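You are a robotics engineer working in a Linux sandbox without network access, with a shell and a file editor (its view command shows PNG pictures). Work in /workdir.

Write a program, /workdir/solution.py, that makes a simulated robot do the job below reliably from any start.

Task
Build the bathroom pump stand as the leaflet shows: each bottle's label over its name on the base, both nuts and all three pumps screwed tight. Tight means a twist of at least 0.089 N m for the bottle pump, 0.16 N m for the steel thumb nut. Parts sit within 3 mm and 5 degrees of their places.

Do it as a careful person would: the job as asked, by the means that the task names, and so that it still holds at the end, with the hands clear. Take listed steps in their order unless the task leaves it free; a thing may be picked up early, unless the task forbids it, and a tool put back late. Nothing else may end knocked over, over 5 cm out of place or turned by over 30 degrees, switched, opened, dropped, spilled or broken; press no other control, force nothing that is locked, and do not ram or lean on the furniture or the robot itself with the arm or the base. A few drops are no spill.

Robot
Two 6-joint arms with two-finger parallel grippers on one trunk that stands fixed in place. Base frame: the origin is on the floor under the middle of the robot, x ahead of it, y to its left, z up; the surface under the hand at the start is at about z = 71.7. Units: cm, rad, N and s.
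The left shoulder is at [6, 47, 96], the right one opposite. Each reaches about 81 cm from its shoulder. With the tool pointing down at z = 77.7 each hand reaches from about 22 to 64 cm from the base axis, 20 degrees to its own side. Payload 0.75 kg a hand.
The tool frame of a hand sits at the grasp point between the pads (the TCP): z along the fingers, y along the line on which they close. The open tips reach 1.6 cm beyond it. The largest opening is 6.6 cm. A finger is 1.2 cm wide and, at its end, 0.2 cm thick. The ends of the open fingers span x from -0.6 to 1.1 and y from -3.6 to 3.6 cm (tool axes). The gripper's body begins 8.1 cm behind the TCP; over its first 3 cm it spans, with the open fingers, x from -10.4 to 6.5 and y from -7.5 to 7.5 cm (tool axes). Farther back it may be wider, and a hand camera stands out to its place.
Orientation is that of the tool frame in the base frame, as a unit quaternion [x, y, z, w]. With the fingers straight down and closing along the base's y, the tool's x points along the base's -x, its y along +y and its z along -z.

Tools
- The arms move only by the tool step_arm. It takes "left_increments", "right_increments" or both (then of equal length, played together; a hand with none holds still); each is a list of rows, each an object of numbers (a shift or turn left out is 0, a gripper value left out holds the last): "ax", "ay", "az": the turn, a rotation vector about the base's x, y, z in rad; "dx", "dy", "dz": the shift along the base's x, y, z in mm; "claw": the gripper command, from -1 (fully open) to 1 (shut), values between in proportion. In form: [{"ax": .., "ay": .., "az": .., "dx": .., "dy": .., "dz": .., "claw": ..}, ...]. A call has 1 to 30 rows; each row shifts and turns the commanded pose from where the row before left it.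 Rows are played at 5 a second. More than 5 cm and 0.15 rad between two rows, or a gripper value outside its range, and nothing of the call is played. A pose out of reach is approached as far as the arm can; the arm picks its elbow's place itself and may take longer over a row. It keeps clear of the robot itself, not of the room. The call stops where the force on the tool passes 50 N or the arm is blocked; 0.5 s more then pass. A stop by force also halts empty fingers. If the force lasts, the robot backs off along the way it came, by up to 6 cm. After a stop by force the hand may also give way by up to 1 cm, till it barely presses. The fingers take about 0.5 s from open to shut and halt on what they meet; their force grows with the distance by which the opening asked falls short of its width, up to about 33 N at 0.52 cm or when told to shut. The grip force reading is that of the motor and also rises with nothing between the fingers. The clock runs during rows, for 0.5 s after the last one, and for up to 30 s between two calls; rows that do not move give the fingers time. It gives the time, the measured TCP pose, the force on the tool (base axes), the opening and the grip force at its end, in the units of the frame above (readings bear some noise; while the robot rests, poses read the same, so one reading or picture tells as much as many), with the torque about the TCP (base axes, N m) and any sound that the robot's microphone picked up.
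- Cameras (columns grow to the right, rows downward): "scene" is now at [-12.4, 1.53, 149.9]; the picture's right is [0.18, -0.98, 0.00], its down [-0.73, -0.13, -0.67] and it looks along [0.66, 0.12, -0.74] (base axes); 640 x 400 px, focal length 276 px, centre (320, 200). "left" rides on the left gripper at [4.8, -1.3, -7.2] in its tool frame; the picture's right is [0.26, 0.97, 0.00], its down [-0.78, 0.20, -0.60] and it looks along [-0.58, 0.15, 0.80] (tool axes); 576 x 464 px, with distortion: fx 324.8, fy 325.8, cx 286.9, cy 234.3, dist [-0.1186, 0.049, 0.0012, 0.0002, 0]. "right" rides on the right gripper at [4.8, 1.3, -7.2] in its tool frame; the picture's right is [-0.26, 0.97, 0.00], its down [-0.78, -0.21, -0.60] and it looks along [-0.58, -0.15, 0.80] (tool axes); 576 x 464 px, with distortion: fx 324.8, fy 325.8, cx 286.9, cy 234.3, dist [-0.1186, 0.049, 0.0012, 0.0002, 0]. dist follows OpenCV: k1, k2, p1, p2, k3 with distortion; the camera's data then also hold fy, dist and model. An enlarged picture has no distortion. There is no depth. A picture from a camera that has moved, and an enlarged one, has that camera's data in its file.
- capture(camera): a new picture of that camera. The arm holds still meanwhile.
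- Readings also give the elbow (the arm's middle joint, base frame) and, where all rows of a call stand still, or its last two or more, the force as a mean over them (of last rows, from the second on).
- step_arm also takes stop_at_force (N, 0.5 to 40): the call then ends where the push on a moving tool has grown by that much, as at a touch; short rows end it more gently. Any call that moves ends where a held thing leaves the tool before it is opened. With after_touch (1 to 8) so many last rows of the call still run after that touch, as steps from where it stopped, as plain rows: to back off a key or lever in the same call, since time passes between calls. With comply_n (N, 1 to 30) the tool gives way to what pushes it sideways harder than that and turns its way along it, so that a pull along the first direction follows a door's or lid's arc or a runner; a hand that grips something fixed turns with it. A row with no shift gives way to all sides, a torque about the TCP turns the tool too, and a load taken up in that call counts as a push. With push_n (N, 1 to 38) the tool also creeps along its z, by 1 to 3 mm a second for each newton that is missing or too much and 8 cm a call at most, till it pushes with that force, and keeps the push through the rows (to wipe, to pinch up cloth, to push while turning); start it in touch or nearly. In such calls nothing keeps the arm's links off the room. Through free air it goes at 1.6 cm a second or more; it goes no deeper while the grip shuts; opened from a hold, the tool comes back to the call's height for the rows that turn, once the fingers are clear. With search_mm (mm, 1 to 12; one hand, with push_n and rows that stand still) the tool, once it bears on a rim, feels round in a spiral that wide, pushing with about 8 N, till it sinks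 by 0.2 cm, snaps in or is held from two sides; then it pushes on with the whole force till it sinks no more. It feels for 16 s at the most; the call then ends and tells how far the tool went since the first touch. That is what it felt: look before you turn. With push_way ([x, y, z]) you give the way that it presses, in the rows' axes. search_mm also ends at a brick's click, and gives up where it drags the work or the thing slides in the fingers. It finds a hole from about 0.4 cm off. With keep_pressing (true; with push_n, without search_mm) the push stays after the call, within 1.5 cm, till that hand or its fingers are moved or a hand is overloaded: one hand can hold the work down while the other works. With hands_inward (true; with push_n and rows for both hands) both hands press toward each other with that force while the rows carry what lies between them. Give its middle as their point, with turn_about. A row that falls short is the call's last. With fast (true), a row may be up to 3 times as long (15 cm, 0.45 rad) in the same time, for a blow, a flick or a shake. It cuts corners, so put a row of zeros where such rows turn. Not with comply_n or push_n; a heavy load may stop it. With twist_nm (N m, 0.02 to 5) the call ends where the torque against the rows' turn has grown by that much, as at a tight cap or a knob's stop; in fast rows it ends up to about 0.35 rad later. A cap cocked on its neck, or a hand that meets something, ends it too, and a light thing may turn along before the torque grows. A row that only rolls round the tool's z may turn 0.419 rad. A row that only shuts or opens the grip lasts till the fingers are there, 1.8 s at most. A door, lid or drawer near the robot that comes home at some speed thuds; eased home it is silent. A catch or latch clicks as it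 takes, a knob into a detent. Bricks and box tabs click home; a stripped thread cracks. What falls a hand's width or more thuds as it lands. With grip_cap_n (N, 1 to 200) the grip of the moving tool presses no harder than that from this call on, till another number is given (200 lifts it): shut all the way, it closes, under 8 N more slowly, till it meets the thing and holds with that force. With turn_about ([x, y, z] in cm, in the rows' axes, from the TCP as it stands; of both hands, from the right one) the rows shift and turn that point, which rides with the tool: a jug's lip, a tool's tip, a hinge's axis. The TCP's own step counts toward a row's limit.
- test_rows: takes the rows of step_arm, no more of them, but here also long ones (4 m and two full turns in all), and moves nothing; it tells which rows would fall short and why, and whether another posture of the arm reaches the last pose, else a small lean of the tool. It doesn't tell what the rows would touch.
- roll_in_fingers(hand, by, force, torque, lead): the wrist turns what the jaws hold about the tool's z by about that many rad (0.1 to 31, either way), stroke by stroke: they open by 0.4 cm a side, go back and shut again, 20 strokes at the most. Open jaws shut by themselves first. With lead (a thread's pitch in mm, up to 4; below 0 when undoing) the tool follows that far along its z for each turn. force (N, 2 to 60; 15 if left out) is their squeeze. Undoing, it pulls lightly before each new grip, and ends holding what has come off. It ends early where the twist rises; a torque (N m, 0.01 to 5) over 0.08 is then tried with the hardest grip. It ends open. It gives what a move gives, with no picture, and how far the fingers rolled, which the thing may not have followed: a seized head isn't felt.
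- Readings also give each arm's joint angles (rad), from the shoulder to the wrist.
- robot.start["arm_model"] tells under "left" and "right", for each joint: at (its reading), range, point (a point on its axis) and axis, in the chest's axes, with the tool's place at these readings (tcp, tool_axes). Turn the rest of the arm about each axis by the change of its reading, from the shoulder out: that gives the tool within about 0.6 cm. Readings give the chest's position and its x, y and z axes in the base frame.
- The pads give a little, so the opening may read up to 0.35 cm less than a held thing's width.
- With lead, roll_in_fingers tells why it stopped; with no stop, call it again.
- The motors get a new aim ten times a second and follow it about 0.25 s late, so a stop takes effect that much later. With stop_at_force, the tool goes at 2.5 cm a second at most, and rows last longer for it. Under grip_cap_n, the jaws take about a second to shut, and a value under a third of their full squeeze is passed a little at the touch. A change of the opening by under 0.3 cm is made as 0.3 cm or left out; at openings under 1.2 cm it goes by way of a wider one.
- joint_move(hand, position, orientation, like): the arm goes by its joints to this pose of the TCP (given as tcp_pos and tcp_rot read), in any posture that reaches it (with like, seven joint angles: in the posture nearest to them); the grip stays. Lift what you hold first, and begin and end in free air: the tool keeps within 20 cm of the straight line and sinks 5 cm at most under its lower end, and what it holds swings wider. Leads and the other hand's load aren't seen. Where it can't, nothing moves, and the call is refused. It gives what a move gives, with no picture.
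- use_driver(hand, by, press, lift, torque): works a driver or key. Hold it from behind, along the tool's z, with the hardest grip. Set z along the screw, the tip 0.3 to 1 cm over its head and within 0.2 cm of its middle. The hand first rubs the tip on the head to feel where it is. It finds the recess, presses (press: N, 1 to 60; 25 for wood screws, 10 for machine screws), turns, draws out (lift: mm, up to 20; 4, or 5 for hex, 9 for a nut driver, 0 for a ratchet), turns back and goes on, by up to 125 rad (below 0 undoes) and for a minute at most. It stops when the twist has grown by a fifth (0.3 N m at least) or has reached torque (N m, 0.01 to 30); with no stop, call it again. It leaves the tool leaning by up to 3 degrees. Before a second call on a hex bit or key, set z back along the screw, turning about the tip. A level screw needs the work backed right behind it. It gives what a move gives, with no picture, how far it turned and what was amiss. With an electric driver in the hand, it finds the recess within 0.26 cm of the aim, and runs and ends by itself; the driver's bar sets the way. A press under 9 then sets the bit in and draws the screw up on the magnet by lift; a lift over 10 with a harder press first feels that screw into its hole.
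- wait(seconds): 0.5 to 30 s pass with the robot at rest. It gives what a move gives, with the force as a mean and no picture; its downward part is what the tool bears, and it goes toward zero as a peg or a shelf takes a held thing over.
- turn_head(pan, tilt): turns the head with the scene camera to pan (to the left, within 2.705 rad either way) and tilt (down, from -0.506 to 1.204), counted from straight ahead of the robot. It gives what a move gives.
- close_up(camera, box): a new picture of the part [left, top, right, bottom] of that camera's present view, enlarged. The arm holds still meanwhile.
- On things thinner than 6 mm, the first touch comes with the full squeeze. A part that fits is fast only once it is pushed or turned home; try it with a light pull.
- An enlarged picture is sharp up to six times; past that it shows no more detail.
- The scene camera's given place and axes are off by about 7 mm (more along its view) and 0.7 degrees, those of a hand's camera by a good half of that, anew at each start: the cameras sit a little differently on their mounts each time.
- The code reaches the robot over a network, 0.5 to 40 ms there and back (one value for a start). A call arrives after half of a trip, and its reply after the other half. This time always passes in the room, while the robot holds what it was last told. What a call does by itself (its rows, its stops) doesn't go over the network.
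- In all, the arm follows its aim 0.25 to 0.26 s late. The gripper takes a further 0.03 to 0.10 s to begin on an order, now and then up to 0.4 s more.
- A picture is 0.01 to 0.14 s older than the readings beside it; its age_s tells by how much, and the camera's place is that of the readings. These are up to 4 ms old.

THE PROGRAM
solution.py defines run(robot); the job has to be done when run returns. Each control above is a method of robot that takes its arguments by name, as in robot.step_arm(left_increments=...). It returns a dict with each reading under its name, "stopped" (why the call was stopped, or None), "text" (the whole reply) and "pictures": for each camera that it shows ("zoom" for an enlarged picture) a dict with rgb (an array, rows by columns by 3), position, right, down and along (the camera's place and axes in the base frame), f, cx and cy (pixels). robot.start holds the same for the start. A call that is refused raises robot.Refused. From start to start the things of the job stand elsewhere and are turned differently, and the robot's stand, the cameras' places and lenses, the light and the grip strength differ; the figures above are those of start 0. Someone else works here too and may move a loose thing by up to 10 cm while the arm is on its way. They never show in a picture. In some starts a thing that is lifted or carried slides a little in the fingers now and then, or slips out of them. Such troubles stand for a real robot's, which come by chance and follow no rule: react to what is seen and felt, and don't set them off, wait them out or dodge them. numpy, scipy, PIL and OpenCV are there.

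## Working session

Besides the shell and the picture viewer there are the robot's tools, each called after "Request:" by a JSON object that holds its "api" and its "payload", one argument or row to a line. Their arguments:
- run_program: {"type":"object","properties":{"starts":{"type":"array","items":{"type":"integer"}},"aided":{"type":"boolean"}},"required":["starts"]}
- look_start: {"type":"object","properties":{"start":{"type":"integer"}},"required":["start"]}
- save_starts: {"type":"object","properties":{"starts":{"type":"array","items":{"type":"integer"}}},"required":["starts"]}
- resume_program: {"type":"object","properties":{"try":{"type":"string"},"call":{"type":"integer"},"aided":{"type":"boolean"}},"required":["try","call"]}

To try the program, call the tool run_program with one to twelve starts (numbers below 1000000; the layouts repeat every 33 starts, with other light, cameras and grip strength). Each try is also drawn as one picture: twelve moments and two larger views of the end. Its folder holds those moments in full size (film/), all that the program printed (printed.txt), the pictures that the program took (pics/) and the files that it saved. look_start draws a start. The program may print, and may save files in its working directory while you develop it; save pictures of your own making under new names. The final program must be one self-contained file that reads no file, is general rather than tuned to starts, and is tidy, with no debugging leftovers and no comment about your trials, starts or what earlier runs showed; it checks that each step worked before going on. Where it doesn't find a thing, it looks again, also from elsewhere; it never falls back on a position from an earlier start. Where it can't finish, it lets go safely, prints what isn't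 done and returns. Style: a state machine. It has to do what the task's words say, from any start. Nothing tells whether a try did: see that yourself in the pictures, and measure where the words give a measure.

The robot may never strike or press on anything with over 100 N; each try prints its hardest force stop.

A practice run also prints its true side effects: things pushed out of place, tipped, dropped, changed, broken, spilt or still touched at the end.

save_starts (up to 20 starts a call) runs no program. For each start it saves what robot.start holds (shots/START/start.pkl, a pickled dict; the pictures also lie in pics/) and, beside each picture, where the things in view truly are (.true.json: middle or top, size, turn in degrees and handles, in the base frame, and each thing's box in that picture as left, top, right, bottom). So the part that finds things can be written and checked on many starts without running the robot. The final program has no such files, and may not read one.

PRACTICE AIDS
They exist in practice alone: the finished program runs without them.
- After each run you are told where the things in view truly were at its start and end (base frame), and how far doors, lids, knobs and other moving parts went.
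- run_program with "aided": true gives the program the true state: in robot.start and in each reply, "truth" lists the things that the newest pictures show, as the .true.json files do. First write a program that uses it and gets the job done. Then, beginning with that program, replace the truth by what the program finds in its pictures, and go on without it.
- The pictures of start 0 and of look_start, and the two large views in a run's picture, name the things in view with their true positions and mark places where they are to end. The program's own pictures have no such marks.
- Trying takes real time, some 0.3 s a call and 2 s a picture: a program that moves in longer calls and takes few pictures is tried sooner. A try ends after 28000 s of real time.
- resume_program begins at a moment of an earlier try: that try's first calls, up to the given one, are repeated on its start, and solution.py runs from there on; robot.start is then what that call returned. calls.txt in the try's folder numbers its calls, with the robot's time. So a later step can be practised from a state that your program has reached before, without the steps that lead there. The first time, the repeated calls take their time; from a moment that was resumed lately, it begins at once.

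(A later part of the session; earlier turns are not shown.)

```bash
cd /workdir && cat src/a_geometry.py src/b_parts.py
```

```text
"""Builds the bathroom pump stand: three bottles, the collar plate, two nuts, three pumps.

Lengths are in cm, angles in rad; a pose is a 4 x 4 matrix in the robot's base frame.
"""
import collections
import contextlib
import enum
import functools
import itertools

import cv2
import numpy as np
from scipy.optimize import least_squares
from scipy.spatial import ConvexHull
from scipy.spatial.transform import Rotation

# ---------------------------------------------------------------------------------------------
# Geometry
# ---------------------------------------------------------------------------------------------

PI = np.pi
UP = np.array([0.0, 0.0, 1.0])
norm = np.linalg.norm
rad = np.radians


def pose(place=(0, 0, 0), axes=np.eye(3)):
    result = np.eye(4)
    result[:3, :3], result[:3, 3] = axes, place
    return result


def shift(x=0.0, y=0.0, z=0.0):
    return pose((x, y, z))


def turn_x(angle):
    c, s = np.cos(angle), np.sin(angle)
    return np.array([[1, 0, 0, 0], [0, c, -s, 0], [0, s, c, 0], [0, 0, 0, 1]])


def turn_y(angle):
    c, s = np.cos(angle), np.sin(angle)
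    return np.array([[c, 0, s, 0], [0, 1, 0, 0], [-s, 0, c, 0], [0, 0, 0, 1]])


def turn_z(angle):
    c, s = np.cos(angle), np.sin(angle)
    return np.array([[c, -s, 0, 0], [s, c, 0, 0], [0, 0, 1, 0], [0, 0, 0, 1]])


def inv(m):
    return pose(-m[:3, :3].T @ m[:3, 3], m[:3, :3].T)


def from_vector(v):
    """The pose of a shift and a rotation vector."""
    return pose(v[:3], cv2.Rodrigues(np.array(v[3:6], float))[0])


def to_vector(m):
    return np.r_[m[:3, 3], Rotation.from_matrix(m[:3, :3]).as_rotvec()]


def nudged(m, v):
    """The pose m shifted by v[:3] and turned by v[3:] about its own origin, in outer axes."""
    return pose(m[:3, 3] + v[:3], from_vector(v)[:3, :3] @ m[:3, :3])


def difference(a, b):
    """The nudge that takes pose b to pose a."""
    return to_vector(pose(a[:3, 3] - b[:3, 3], a[:3, :3] @ b[:3, :3].T))


def lever(m, pivot):
    """The matrix that tells a nudge of pose m as a nudge of the pivot, in the pivot's own axes."""
    result = np.eye(6)
    result[:3, 3:] = np.cross(np.eye(3), pivot[:3, 3] - m[:3, 3]).T
    return np.kron(np.eye(2), pivot[:3, :3].T) @ result


def put(m, points):
    return np.asarray(points, float) @ m[:3, :3].T + m[:3, 3]


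def unit(v):
    return v / (norm(v, axis=-1, keepdims=True) + 1e-12)


def wrap(angle, period=2 * PI):
    return (angle + period / 2) % period - period / 2


def heading(v):
    return np.arctan2(v[1], v[0])


def angle_between(a, b):
    return np.arccos(np.clip(unit(a) @ unit(b), -1, 1))


def spaced(a, b, step):
    """Points from a to b, both included, no farther apart than step."""
    a, b = np.asarray(a, float), np.asarray(b, float)
    return np.linspace(a, b, int(np.ceil(norm(b - a) / step - 1e-9)) + 1)


def levelled(m):
    """The pose m with its z axis set upright."""
    return pose(m[:3, 3]) @ turn_z(heading(m[:3, 0]))


def box_corners(low, high):
    return np.array(list(itertools.product(*zip(low, high))), float)


def disc_corners(x, y, z, radius, count=12):
    angle = np.arange(count) * 2 * PI / count
    return np.c_[x + radius * np.cos(angle), y + radius * np.sin(angle), np.full(count, z)]


class Solid:
    """A union of convex pieces, kept as their planes and as points along their edges."""

    def __init__(self, pieces, where, planes, starts, points):
        self.pieces, self.where = pieces, where
        self.planes, self.starts, self.points = planes, starts, points
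        self.low, self.high = points.min(0), points.max(0)

    @classmethod
    def around(cls, pieces, step=0.6):
        """The solid whose pieces are the hulls of these sets of corners."""
        planes, points = [], []
        for corners in pieces:
            hull = ConvexHull(corners)
            flat = hull.equations.round(5)
            planes.append(np.unique(flat, axis=0))
            for face, neighbours in enumerate(hull.neighbors):
                for k, other in enumerate(neighbours):
                    if other > face and (flat[face] != flat[other]).any():
                        points.append(spaced(*hull.points[np.delete(hull.simplices[face], k)], step))
        points = np.vstack(points)
        _, keep = np.unique(np.round(points / (0.4 * step)), axis=0, return_index=True)
        points = np.vstack([points[keep], *pieces])
        starts = np.cumsum([0] + [len(p) for p in planes[:-1]])
        return cls(pieces, np.eye(4), np.vstack(planes), starts, np.unique(points.round(3), axis=0))

    def at(self, m):
        return Solid(self.pieces, m @ self.where, self.planes @ inv(m), self.starts, put(m, self.points))

    def distance(self, points):
        """A lower bound of each point's distance; below zero inside."""
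        beyond = self.planes[:, :3] @ points.T + self.planes[:, 3:]
        return np.maximum.reduceat(beyond, self.starts).min(0)

    @property
    def corners(self):
        return put(self.where, np.vstack(self.pieces))

    @property
    def cores(self):
        return put(self.where, [piece.mean(0) for piece in self.pieces])

    def gap(self, other, limit):
        """The room between two solids, or limit where there is more."""
        if (self.low > other.high + limit).any() or (other.low > self.high + limit).any():
            return limit
        least = limit
        for a, b in ((self, other), (other, self)):
            near = b.points[((b.points > a.low - limit) & (b.points < a.high + limit)).all(1)]
            if len(near):
                least = min(least, a.distance(near).min())
        return least

    def clashes(self, other):
        """Tells whether two solids lie deeper in each other than errors of sight can explain."""
        return min(*self.distance(other.cores), *other.distance(self.cores)) < -0.35 or self.gap(other, 0) < -0.7

    def hides(self, points, eye, shrink=0.04):
        """Tells for each point whether the solid lies between it and the eye."""
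        start = self.planes[:, :3] @ points.T + self.planes[:, 3:] + shrink
        end = self.planes[:, :3] @ eye[:, None] + self.planes[:, 3:] + shrink
        falls = start > end
        crossing = start / np.where(falls, start - end, start - end - 1e-9)
        enter = np.maximum.reduceat(np.where(falls, crossing, 0), self.starts)
        leave = np.minimum.reduceat(np.where(falls, 1, crossing), self.starts)
        return (np.maximum(enter, 0) < np.minimum(leave, 1)).any(0)


class Shape:
    """A thing's form: convex pieces, and samples of the edges that it shows in pictures.

    A sample's tone is 1 where the thing is brighter than what lies beyond the edge, -1 where
    it is darker, and 0 where it may be either. dark holds places that always look dark.
    """

    def __init__(self, step=0.6):
        self.pieces, self.rows, self.step, self.dark = [], [], step, np.zeros((0, 3))

    @classmethod
    def joined(cls, members):
        """One shape out of several, each given with its pose."""
        result = cls(1.5)
        for shape, where in members:
            place, along, outward, rest = np.split(shape.table, (3, 6, 9), axis=1)
            result.pieces += [put(where, piece) for piece in shape.pieces]
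            result.rows += list(np.c_[put(where, place), along @ where[:3, :3].T, outward @ where[:3, :3].T, rest])
        return result

    def box(self, low, high):
        self.pieces.append(box_corners(low, high))

    def cylinder(self, x, y, low, high, radius, count=12):
        self.pieces.append(np.vstack([disc_corners(x, y, z, radius, count) for z in (low, high)]))

    def line(self, a, b, outward, count, tone=0, radius=0.0):
        a, b = np.array(a, float), np.array(b, float)
        for t in 0.05 + 0.9 * (np.arange(count) + 0.5) / count:
            self.rows.append(np.r_[a + t * (b - a), unit(b - a), outward, radius, tone])

    def frame(self, x, y, z, half_x, half_y, count_x, count_y, tone=0):
        for s in (-1, 1):
            edge_x, edge_y = x + s * half_x, y + s * half_y
            self.line((x - half_x, edge_y, z), (x + half_x, edge_y, z), (0, s, 0), count_x, tone)
            self.line((edge_x, y - half_y, z), (edge_x, y + half_y, z), (s, 0, 0), count_y, tone)

    def ring(self, x, y, z, radius, count, tone=0):
        for u, v, _ in disc_corners(0, 0, 0, 1, count):
            self.rows.append(np.r_[x + radius * u, y + radius * v, z, -v, u, 0, u, v, 0, 0, tone])

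    def rod(self, a, b, radius, count, tone=0):
        """The two outlines of a round rod, which depend on where it is seen from."""
        for s in (-1, 1):
            self.line(a, b, (0, 0, 0), count, tone, s * radius)

    def solid(self):
        return Solid.around(self.pieces, self.step)

    def table(self):
        return np.array(self.rows)

    def edges(self, eye):
        """Place, direction, outward direction and tone of the samples that face this eye."""
        place, along, outward, radius, tone = np.split(self.table, (3, 6, 9, 10), axis=1)
        sight = eye - place
        sight -= along * (sight * along).sum(1, keepdims=True)
        sine = np.clip(radius / (norm(sight, axis=1, keepdims=True) + 1e-9), -1, 1)
        side = np.cross(along, unit(sight))
        place = place + radius * (unit(sight) * sine + side * np.sqrt(1 - sine ** 2))
        shown = ~self.solid.hides(place, eye)
        return place[shown], along[shown], (outward + side * np.sign(radius))[shown], tone[shown, 0]

    def outline(self, where, camera):
        """Place, slope of the sight line, outward normal and tone of the samples facing a camera."""
        place, along, outward, tone = self.edges(put(inv(where), camera[:3, 3]))
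        seen = inv(camera) @ where
        local, along, outward = put(seen, place), along @ seen[:3, :3].T, outward @ seen[:3, :3].T
        slope = local[:, :2] / np.maximum(local[:, 2:], 1e-3)
        tangent = along[:, :2] - slope * along[:, 2:]
        normal = unit(tangent[:, ::-1] * (1, -1))
        lean = ((outward[:, :2] - slope * outward[:, 2:]) * normal).sum(1, keepdims=True)
        keep = norm(tangent, axis=1) > 0.2
        return put(where, place[keep]), slope[keep], np.where(lean < 0, -normal, normal)[keep], tone[keep]


# ---------------------------------------------------------------------------------------------
# The things' forms. Each stands on z = 0; the base's front, a label and a spout face -y.
# ---------------------------------------------------------------------------------------------

POCKET_PITCH, POCKET_FLOOR, POCKET_RIM = 6.25, 0.62, 2.65
POST_X, POST_TOP, STUD_TOP = 11.6, 12.0, 13.8
BOTTLE_HALF, BOTTLE_SHOULDER, BOTTLE_TOP, NECK_RADIUS = 2.3, 11.3, 13.4, 1.16
PLATE_THICKNESS, REST_HEIGHT = 0.5, 1.58
NUT_RADIUS, NUT_TOP = 1.2, 1.4
TUBE_END, COLLAR_RADIUS, COLLAR_TOP, PUMP_TOP, SPOUT_Z, SPOUT_END = -9.8, 1.5, 1.6, 4.4, 4.0, 2.93


def base_shape():
    shape = Shape()
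    shape.box((-12.8, -3.35, 0), (12.8, 3.35, POCKET_FLOOR))
    shape.frame(0, 0, POCKET_FLOOR, 12.79, 3.3, 30, 14, 1)
    for x in (-POST_X, POST_X):
        shape.cylinder(x, 0, POCKET_FLOOR, POST_TOP, 0.59, 8)
        shape.cylinder(x, 0, POST_TOP, STUD_TOP, 0.22, 6)
        shape.rod((x, 0, 1.6), (x, 0, POST_TOP), 0.59, 16)
        shape.rod((x, 0, POST_TOP), (x, 0, 13.6), 0.285, 4)
        shape.ring(x, 0, POST_TOP, 0.59, 24, 1)
        shape.ring(x, 0, STUD_TOP, 0.2, 12, 1)
    for x in (-POCKET_PITCH, 0, POCKET_PITCH):
        shape.frame(x, 0, POCKET_RIM, 2.715, 2.715, 8, 8, 1)
        shape.frame(x, 0, POCKET_RIM, 2.51, 2.51, 6, 6, -1)
        shape.frame(x, 0, POCKET_FLOOR, 2.39, 2.39, 4, 4, 1)
        for s in (-2.54, 2.54):
            shape.box((x + s - 0.15, -2.69, POCKET_FLOOR), (x + s + 0.15, 2.69, POCKET_RIM - 0.1))
            shape.box((x - 2.69, s - 0.15, POCKET_FLOOR), (x + 2.69, s + 0.15, POCKET_RIM - 0.1))
    return shape


def bottle_shape():
    shape, r = Shape(), 0.36
    c, brim = BOTTLE_HALF - r, BOTTLE_SHOULDER - 0.7 * r
    corners = list(itertools.product((-c, c), repeat=2))
    shape.pieces.append(np.vstack([disc_corners(x, y, z, r, 8) for x, y in corners for z in (0, brim + 0.1)]
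                                  + [disc_corners(0, 0, 11.62, 1.1, 4)]))
    shape.cylinder(0, 0, BOTTLE_SHOULDER, BOTTLE_TOP, NECK_RADIUS)
    for x, y in corners:
        shape.rod((x, y, 0.5), (x, y, brim), r, 14)
    for s in (-c, c):
        shape.rod((-c, s, brim), (c, s, brim), r, 8)
        shape.rod((s, -c, brim), (s, c, brim), r, 8)
    shape.frame(0, 0, 0.1, BOTTLE_HALF - 0.03, BOTTLE_HALF - 0.03, 6, 6)
    shape.rod((0, 0, 11.66), (0, 0, BOTTLE_TOP), NECK_RADIUS, 5)
    shape.ring(0, 0, BOTTLE_TOP, NECK_RADIUS, 24, 1)
    shape.ring(0, 0, BOTTLE_TOP, 0.88, 24, -1)
    shape.ring(0, 0, 11.66, NECK_RADIUS + 0.01, 20)
    return shape


def plate_shape():
    shape = Shape()
    webs = (-14.1, -POCKET_PITCH, 0, POCKET_PITCH, 14.1)
    for s in (-1, 1):
        shape.box((-12.8, s * 1.2, 0), (12.8, s * 2.4, PLATE_THICKNESS))
        for a, b in zip(webs, webs[1:]):
            section = ((a + 1.35, -0.1), (b - 1.35, -0.1), (max(a + 0.6, -12.8), 1.3), (min(b - 0.6, 12.8), 1.3))
            shape.pieces.append(np.array([(x, s * y, z) for x, y in section for z in (0, PLATE_THICKNESS)]))
    shape.frame(0, 0, PLATE_THICKNESS, 12.8, 2.4, 30, 8)
    shape.frame(0, 0, 0, 12.8, 2.4, 30, 8)
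    for x in (-POCKET_PITCH, 0, POCKET_PITCH):
        shape.ring(x, 0, PLATE_THICKNESS, 1.28, 24)
    for x in (-POST_X, POST_X):
        shape.ring(x, 0, PLATE_THICKNESS, 0.38, 12)
    return shape


def nut_shape():
    shape = Shape(0.4)
    shape.cylinder(0, 0, 0.4, NUT_TOP, NUT_RADIUS, 24)
    shape.cylinder(0, 0, 0, 0.4, 0.7)
    shape.ring(0, 0, NUT_TOP, NUT_RADIUS, 32)
    shape.ring(0, 0, NUT_TOP, 0.34, 16)
    shape.ring(0, 0, 0.4, NUT_RADIUS, 24)
    return shape


def pump_shape(sketch=False):
    """The pump, with the lower rim of its collar at z = 0; its sketch serves for a first search."""
    shape, pale = Shape(0.4), 1 if sketch else 0
    for low, high, radius, count, tone in ((TUBE_END, -2.6, 0.22, 20, pale), (-2.2, 0, 0.56, 5, pale),
                                           (0, COLLAR_TOP, COLLAR_RADIUS, 5, -1), (COLLAR_TOP, 3.3, 0.44, 3, -1),
                                           (3.3, PUMP_TOP, 1.03, 3, -1)):
        shape.cylinder(0, 0, low, high, radius, 16 if radius > 1 else 8)
        shape.rod((0, 0, low), (0, 0, high), radius, count, tone)
    for z, radius, count in ((0, COLLAR_RADIUS, 12), (COLLAR_TOP, COLLAR_RADIUS, 12), (3.3, 1.03, 8),
                             (PUMP_TOP, 1.03, 8)):
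        shape.ring(0, 0, z, radius, count if sketch else 2 * count)
    shape.dark = np.vstack([disc_corners(0, 0, z, radius, 4) for z, radius in ((0.5, 0.9), (1.1, 0.9), (3.9, 0.5))])
    if not sketch:
        ends = [disc_corners(0, 0, z, 0.4, 8) for z in (0, SPOUT_END)]
        shape.pieces.append(put(shift(z=SPOUT_Z) @ turn_x(PI / 2), np.vstack(ends)))
        shape.rod((0, -SPOUT_END, SPOUT_Z), (0, -1.1, SPOUT_Z), 0.4, 8, -1)
        shape.ring(0, 0, TUBE_END, 0.22, 6)
    return shape


def spout_shape():
    """The edges of the spout alone, which tell how a pump is turned."""
    shape = Shape(0.4)
    shape.pieces = PUMP.pieces
    shape.rod((0, -SPOUT_END, SPOUT_Z), (0, -1.1, SPOUT_Z), 0.4, 10)
    shape.line((-0.4, -SPOUT_END, SPOUT_Z), (0.4, -SPOUT_END, SPOUT_Z), (0, -1, 0), 3)
    shape.line((0, -SPOUT_END, SPOUT_Z - 0.4), (0, -SPOUT_END, SPOUT_Z + 0.4), (0, -1, 0), 3)
    return shape


def holder_shape():
    shape = Shape(0.8)
    shape.box((-11.25, -4.47, 0), (11.25, 4.47, 0.6))
    shape.box((-11.25, -2.5, 9.85), (11.25, 2.5, 10.7))
    for z, half_y in ((0, 4.47), (0.6, 4.47), (9.85, 2.5), (10.7, 2.5)):
        shape.frame(0, 0, z, 11.25, half_y, 20, 6)
    for s in (-1, 1):
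        shape.box((s * 10.65 - 0.6, -2.5, 0.6), (s * 10.65 + 0.6, 2.5, 9.85))
        for x, y in itertools.product((10.05, 11.25), (-2.5, 2.5)):
            shape.line((s * x, y, 0.6), (s * x, y, 9.85), (0, y, 0), 8)
    for x in (-6.55, 0, 6.55):
        shape.ring(x, 0, 10.7, 0.73, 12)
    return shape


def rest_shape():
    shape = Shape(0.8)
    shape.box((-9.6, -1.0, 0), (9.6, 1.0, 0.6))
    for x in (-9.6, 8.2):
        shape.box((x, -3.2, 0), (x + 1.4, 3.2, REST_HEIGHT))
    return shape


def leaflet_shape():
    shape = Shape(1.5)
    section = ((-9.75, 0), (-9.75, 0.6), (5.6, 26.6), (9.7, 26.6), (9.7, 0))
    shape.pieces.append(np.array([(x, y, z) for x in (-21, 21) for y, z in section]))
    shape.line((-21, -9.75, 0.6), (21, -9.75, 0.6), (0, -1, 0), 30, 1)
    for x in (-21, 21):
        shape.line((x, -9.75, 0.6), (x, -4.3, 9.8), (x, 0, 0), 15, 1)
    return shape


BASE, BOTTLE, PLATE, NUT = base_shape(), bottle_shape(), plate_shape(), nut_shape()
PUMP, PUMP_SKETCH = pump_shape(), pump_shape(sketch=True)
SPOUT, HOLDER, REST, LEAFLET = spout_shape(), holder_shape(), rest_shape(), leaflet_shape()

PAD_X = 0.35
# A finger's sections: z, x from and to, and how far its inner and outer face lie beyond the opening.
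FINGER = ((1.6, -0.15, 0.87, 0.0, 0.28), (-3.0, -1.8, 1.8, 0.3, 2.2), (-4.2, -2.8, 2.8, 0.3, 2.7),
          (-8.1, -2.8, 2.8, 0.3, 3.2))


@functools.lru_cache(None)
def fingers_solid(opening):
    pieces = []
    for s in (-1, 1):
        sections = [box_corners((x0, s * (opening / 2 + y0), z), (x1, s * (opening / 2 + y1), z))[::2]
                    for z, x0, x1, y0, y1 in FINGER]
        pieces += [np.vstack(pair) for pair in zip(sections, sections[1:])]
    return Solid.around(pieces, 0.5)


PALM = Solid.around([box_corners((-3.2, -7.5, -11.5), (3.2, 7.5, -8.1)),
                     box_corners((-10.4, -2.4, -14.5), (0, 2.4, -8.1)),
                     box_corners((3.0, -3.2, -11.0), (6.5, 3.2, -5.6)),
                     box_corners((-3.5, -3.5, -23.0), (3.5, 3.5, -11.5))], 1.0)
FOREARM_SOLID = Solid.around([box_corners((-3.5, -3.5, -3), (3.5, 3.5, 32))], 1.5)
# The deck that carries the arms, and their feet; z counts from the shoulders' height.
DECK = Solid.around([box_corners((-25, -64, -36), (17.2, 64, -12.5))]
                    + [np.vstack([disc_corners(6, y, z, 7.5) for z in (-12.5, 4)]) for y in (-47, 47)], 2.0)
```

```bash
cd /workdir && cat src/c_view.py src/d_search.py
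```

```text
# ---------------------------------------------------------------------------------------------
# Pictures, and fitting shapes to them
# ---------------------------------------------------------------------------------------------

def camera_pose(picture):
    u, _, v = np.linalg.svd(np.array([picture["right"], picture["down"], picture["along"]]).T)
    return pose(picture["position"], u @ v)


def stitch(pictures):
    """One picture out of equally enlarged parts of a camera's view."""
    first = pictures[0]
    height, width = first["rgb"].shape[:2]
    centres = np.array([(p["cx"], p["cy"]) for p in pictures])
    centre = centres.max(0)
    size = tuple(int(n) for n in centre - centres.min(0) + (width, height))
    weight = np.outer(np.bartlett(height + 2)[1:-1], np.bartlett(width + 2)[1:-1])[..., None] ** 2
    total = 0
    for picture, offset in zip(pictures, centre - centres):
        weighted = np.dstack([picture["rgb"] * weight, weight]).astype(np.float32)
        total = total + cv2.warpAffine(weighted, np.c_[np.eye(2), offset], size)
    return dict(first, rgb=total[..., :3] / (total[..., 3:] + 1e-20), cx=centre[0], cy=centre[1])


class View:
    """A picture without distortion, with the camera's pose and the solids that may hide things."""

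    def __init__(self, picture, camera, screens=()):
        self.rgb, self.f = picture["rgb"], picture["f"]
        self.centre = np.array([picture["cx"], picture["cy"]]) - 0.5
        self.size = np.array(self.rgb.shape[1::-1])
        self.camera, self.screens = camera, list(screens)

    @property
    def eye(self):
        return self.camera[:3, 3]

    def smooth(self):
        return cv2.GaussianBlur(self.rgb.astype(np.float32), (0, 0), 0.8)

    def dark(self):
        """For each pixel how dark it is, from 0 to 1, with small gleams left out."""
        light = cv2.morphologyEx(self.smooth.max(2), cv2.MORPH_OPEN, np.ones((5, 5)))
        return np.clip(2.5 - light / (0.24 * np.percentile(light[::4, ::4], 70) + 1), 0, 1).astype(np.float32)

    def project(self, points):
        local = (points - self.eye) @ self.camera[:3, :3]
        return local[..., :2] / np.maximum(local[..., 2:], 1e-3) * self.f + self.centre

    def shows(self, points, others=(), border=3):
        """Tells for each point whether it is in the picture and not hidden."""
        pixels = self.project(points)
        shown = ((pixels > border) & (pixels < self.size - 1 - border)).all(1)
        for solid in itertools.chain(self.screens, others):
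            if not shown.any():
                break
            shown[shown] = ~solid.hides(points[shown], self.eye)
        return shown

    def sample(self, pixels, image=None):
        """The colours at a two-dimensional array of pixel places."""
        pixels = pixels.astype(np.float32)
        image = self.smooth if image is None else image
        return cv2.remap(image, pixels[..., 0], pixels[..., 1], cv2.INTER_LINEAR,
                         borderMode=cv2.BORDER_REPLICATE)

    def look_up(self, points, others=(), image=None):
        """The colours of those points that the picture shows."""
        pixels = self.project(points[self.shows(points, others)])
        return self.sample(pixels[None], image)[0] if len(pixels) else []

    def outline(self, shape, where, others=()):
        """Place, pixel, outward normal and tone of the edge samples that should be in view."""
        place, slope, normal, tone = shape.outline(where, self.camera)
        keep = self.shows(place, others)
        return place[keep], slope[keep] * self.f + self.centre, normal[keep], tone[keep]

    def find_edges(self, pixels, normal, tone, reach):
        """Looks along each normal for the best edge; gives its offset and its strength, 0 to 1."""
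        offsets = np.arange(-reach - 1, reach + 1.01, 0.5)
        line = pixels[:, None] + offsets[:, None] * normal[:, None]
        aside = 1.5 * (normal[:, ::-1] * (1, -1))[:, None]
        profile = (self.sample(line - aside) + self.sample(line) + self.sample(line + aside)) / 3
        rise = profile[:, 2:] - profile[:, :-2]
        step = norm(rise, axis=2) * (rise.sum(2) * tone[:, None] <= 0)
        inner, offsets = step[:, 1:-1], offsets[2:-2]
        peaks = np.where((inner >= step[:, 2:]) & (inner > step[:, :-2]), inner, 0)
        best = (peaks / (peaks + 15) * np.exp(-0.5 * (offsets / (0.6 * reach)) ** 2)).argmax(1)
        rows = np.arange(len(pixels))
        before, top, after = (step[rows, best + k] for k in range(3))
        fine = 0.25 * (before - after) / np.minimum(before - 2 * top + after, -1e-6)
        strength = peaks[rows, best]
        return np.where(strength > 0, offsets[best] + fine, 0), strength / (strength + 10)


class Fit:
    """A shape's pose fitted to the edges in some views.

    spread tells how far the pose, or else the pivot, may be off (a nudge); reach how far an edge is
    sought at first. Of the count edge samples that should show, quality is the share that was found.
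    """

    FINEST = 0.12

    def __init__(self, shape, guess, views, spread, reach=0.5, others=(), pivot=None):
        root = (np.eye(6) if pivot is None else lever(guess, pivot)) / np.c_[list(spread)]
        prior, self.pose = root.T @ root, guess
        self.quality, self.count, self.information = 0.0, 0, np.zeros((6, 6))
        rounds = int(np.ceil(np.log(self.FINEST / reach) / np.log(0.62))) + 1
        for width in reach * 0.62 ** np.arange(rounds):
            found = [m for m in (self._measure(shape, v, width, others) for v in views) if m]
            if not found:
                self.quality, self.count = 0.0, 0
                return
            slope, offset, strength, scatter = (np.concatenate(column) for column in zip(*found))
            pull = prior @ difference(guess, self.pose)
            change = np.zeros(6)
            for _ in range(6):
                weight = strength / (1 + ((offset - slope @ change) / scatter) ** 2) ** 2
                self.information = slope.T @ (slope * weight[:, None])
                change = np.linalg.solve(self.information + prior, slope.T @ (weight * offset) + pull)
            self.pose = nudged(self.pose, change)
            hits = (np.abs(offset - slope @ change) < 1) & (strength > 0.3)
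            self.quality, self.count = hits.mean(), len(hits)

    def _measure(self, shape, view, width, others):
        """How each sample moves with the pose, and where its edge is, in units of its tolerance."""
        place, pixels, normal, tone = view.outline(shape, self.pose, others)
        if not len(place):
            return None
        depth = (place - view.eye) @ view.camera[:3, 2]
        scale = view.f / np.median(depth)
        tolerance = max(1.0, self.FINEST / 2 * scale)
        reach = int(np.clip(width * scale, 2 * tolerance, 45) + 0.5)
        inward = -((pixels - view.centre) * normal).sum(1)
        gradient = np.c_[view.f * normal, inward] @ view.camera[:3, :3].T / depth[:, None]
        slope = np.c_[gradient, np.cross(place - self.pose[:3, 3], gradient)]
        offset, strength = view.find_edges(pixels, normal, tone, reach)
        return slope / tolerance, offset / tolerance, strength, np.full(len(place), 0.3 * reach / tolerance)


class Drift:
    """The small nudge between where the scene camera sees the stand and where an arm finds it."""

    SPREAD = np.array([0.25, 0.25, 0.06, 0.001, 0.001, 0.006])

    def __init__(self, arm):
        self.arm, self.q = arm, arm.q
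        self.information, self.pull = np.diag(1 / self.SPREAD ** 2), np.zeros(6)

    def holds_for(self, arm):
        return arm is self.arm and np.abs(arm.q - self.q).max() < 0.7

    def add(self, stand, fit, nudge, pivot, floor):
        """Takes in a nudge of a fitted pose. At the pivot, the fit is no more exact than the floor."""
        forth = lever(fit.pose, pivot)
        back, slope = np.linalg.inv(forth), lever(stand, pivot)
        weight = 0.25 * back.T @ fit.information @ back
        weight = weight @ np.linalg.inv(np.eye(6) + np.diag(np.square(floor)) @ weight)
        self.information = self.information + slope.T @ weight @ slope
        self.pull = self.pull + slope.T @ weight @ forth @ nudge

    @property
    def nudge(self):
        return np.linalg.solve(self.information, self.pull)


class Chart:
    """A view's edges and dark places, laid onto level planes over the table."""

    CELL, LEVEL, WAYS, MARGIN = 0.4, 1.2, 28, 70
    DARK, HIDDEN = 1 << 28, 1 << 29

    def __init__(self, view, zone, table, others=()):
        self.view, self.table = view, table
        self.solids = view.screens + list(others)
        self.corner = np.array([zone[0][0], zone[1][1]])
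        self.columns, self.rows = (np.subtract(zone[1], zone[0]) / self.CELL).astype(int) + 1
        blur = 0.4 * self.CELL / 2 * view.f / (view.eye[2] - table)
        self.image = cv2.GaussianBlur(view.smooth, (0, 0), blur) if blur > 0.8 else view.smooth
        self.layers, self.answers = {}, {}

    def place(self, row, column):
        return np.array([self.corner[0] + self.CELL * column, self.corner[1] - self.CELL * row, self.table])

    def _hidden(self, z):
        """Marks the pixels in which something else stands before the plane at this height."""
        mask = np.zeros(self.image.shape[:2], np.uint8)
        for solid in self.solids:
            for piece in solid.pieces:
                corners = put(solid.where, piece)
                if corners[:, 2].max() > z + 0.3:
                    corners[:, 2] = np.maximum(corners[:, 2], z)
                    pixels = np.clip(self.view.project(corners), -2e4, 2e4).astype(np.int32)
                    cv2.fillConvexPoly(mask, cv2.convexHull(pixels), 255)
        return mask

    def _layer(self, level):
        """For each cell a bit for each way in which it gets brighter there, and two more bits."""
        view, step = self.view, self.CELL / 2
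        x, y, z = self.place(-self.MARGIN, -self.MARGIN) + UP * level * self.LEVEL
        lens = np.array([[view.f, 0, view.centre[0]], [0, view.f, view.centre[1]], [0, 0, 1]])
        plane = lens @ inv(view.camera)[:3] @ np.array([[step, 0, x], [0, -step, y], [0, 0, z], [0, 0, 1]])
        size = 2 * (self.columns + 2 * self.MARGIN), 2 * (self.rows + 2 * self.MARGIN)

        def flat(image, outside=0):
            return cv2.warpPerspective(image, plane, size, flags=cv2.INTER_LINEAR | cv2.WARP_INVERSE_MAP,
                                       borderValue=outside)

        image = flat(self.image)
        dx, dy = cv2.Sobel(image, -1, 1, 0), cv2.Sobel(image, -1, 0, 1)
        ones = np.ones((1, 3), np.float32)
        strong = cv2.transform(dx * dx + dy * dy, ones) > 55 ** 2
        way = cv2.phase(cv2.transform(dx, ones), cv2.transform(dy, ones)) * (self.WAYS / (2 * PI)) + 0.5
        bits = strong * (1 << way.astype(np.int32) % self.WAYS)
        bits = bits[1:-1:2] | bits[2::2] | bits[:-2:2]
        bits = bits[:, 1:-1:2] | bits[:, 2::2] | bits[:, :-2:2]
        behind = np.add.outer(plane[2, 1] * np.arange(size[1]), plane[2, 0] * np.arange(size[0])) + plane[2, 2] < 1
        hidden = (cv2.dilate(flat(self._hidden(z), 255), np.ones((3, 3))) > 0) | behind
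        bits |= self.DARK * (flat(view.dark)[1:-1:2, 1:-1:2] > 0.5)
        return np.where(hidden[1:-1:2, 1:-1:2], self.HIDDEN, bits)

    def _answer(self, level, wanted):
        """3 where the wanted bits are found, 0 where they are missing, 1 where the cell is hidden."""
        if (level, wanted) not in self.answers:
            if level not in self.layers:
                self.layers[level] = self._layer(level)
            layer = self.layers[level]
            self.answers[level, wanted] = (layer & wanted > 0) * np.uint8(3) + (layer == self.HIDDEN)
        return self.answers[level, wanted]

    def score(self, shape, rest, first, last):
        """For each cell of these rows, how well the shape in this resting pose fits there."""
        middle = self.place((first + last) / 2, self.columns / 2)
        where, above = pose(middle) @ rest, pose(self.view.eye) @ turn_x(PI)
        place, _, normal, tone = shape.outline(where, above)
        way = np.round(np.arctan2(*-normal.T[::-1]) * self.WAYS / (2 * PI)).astype(int)
        rising, falling = (sum(1 << (way + turn + k) % self.WAYS for k in (-1, 0, 1)) for turn in (0, self.WAYS // 2))
        wanted = rising * (tone >= 0) + falling * (tone <= 0)
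        some = np.linspace(0, len(place) - 1, min(len(place), 85 - len(shape.dark))).astype(int)
        place = np.vstack([place[some], put(where, shape.dark)])
        wanted = np.r_[wanted[some], np.full(len(shape.dark), self.DARK)]
        level = np.round((place[:, 2] - self.table) / self.LEVEL).astype(int)
        sight = place - self.view.eye
        place = self.view.eye + sight * ((self.table + level * self.LEVEL - self.view.eye[2]) / sight[:, 2])[:, None]
        offset = np.round((place - middle)[:, :2] * (1, -1) / self.CELL - 0.5).astype(int)
        offset = np.clip(offset + self.MARGIN, 0, 2 * self.MARGIN - 1)
        total = np.zeros((last - first, self.columns), np.uint8)
        for height, bits, (column, row) in zip(level.tolist(), wanted.tolist(), offset.tolist()):
            total += self._answer(height, bits)[first + row:last + row, column:column + self.columns]
        return total * np.float32(1 / (3 * len(place)))


def candidates(shape, rests, charts, count):
    """The poses in which the shape fits best on these charts of one zone, with their scores."""
    chart = charts[0]
    best = np.zeros((chart.rows, chart.columns), np.float32)
    which = np.zeros(best.shape, int)
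    strip = 0.6 * (chart.view.eye[2] - chart.table) / chart.CELL
    bounds = np.linspace(0, chart.rows, int(chart.rows / strip) + 2).astype(int)
    for first, last in zip(bounds, bounds[1:]):
        for index, rest in enumerate(rests):
            score = sum(c.score(shape, rest, first, last) for c in charts) / len(charts)
            which[first:last][score > best[first:last]] = index
            best[first:last] = np.maximum(best[first:last], score)
    for c in charts:
        c.answers.clear()
    result = []
    for _ in range(count):
        row, column = np.unravel_index(best.argmax(), best.shape)
        if best[row, column] < 0.4:
            break
        result.append((best[row, column], pose(chart.place(row, column)) @ rests[which[row, column]]))
        best[max(row - 3, 0):row + 4, max(column - 3, 0):column + 4] = 0
    return result


def turned(rest, span, step):
    """A resting pose turned about the vertical through a span of angles."""
    return [turn_z(yaw) @ rest for yaw in np.linspace(0, span, int(span / step + 0.5), endpoint=False)]
```

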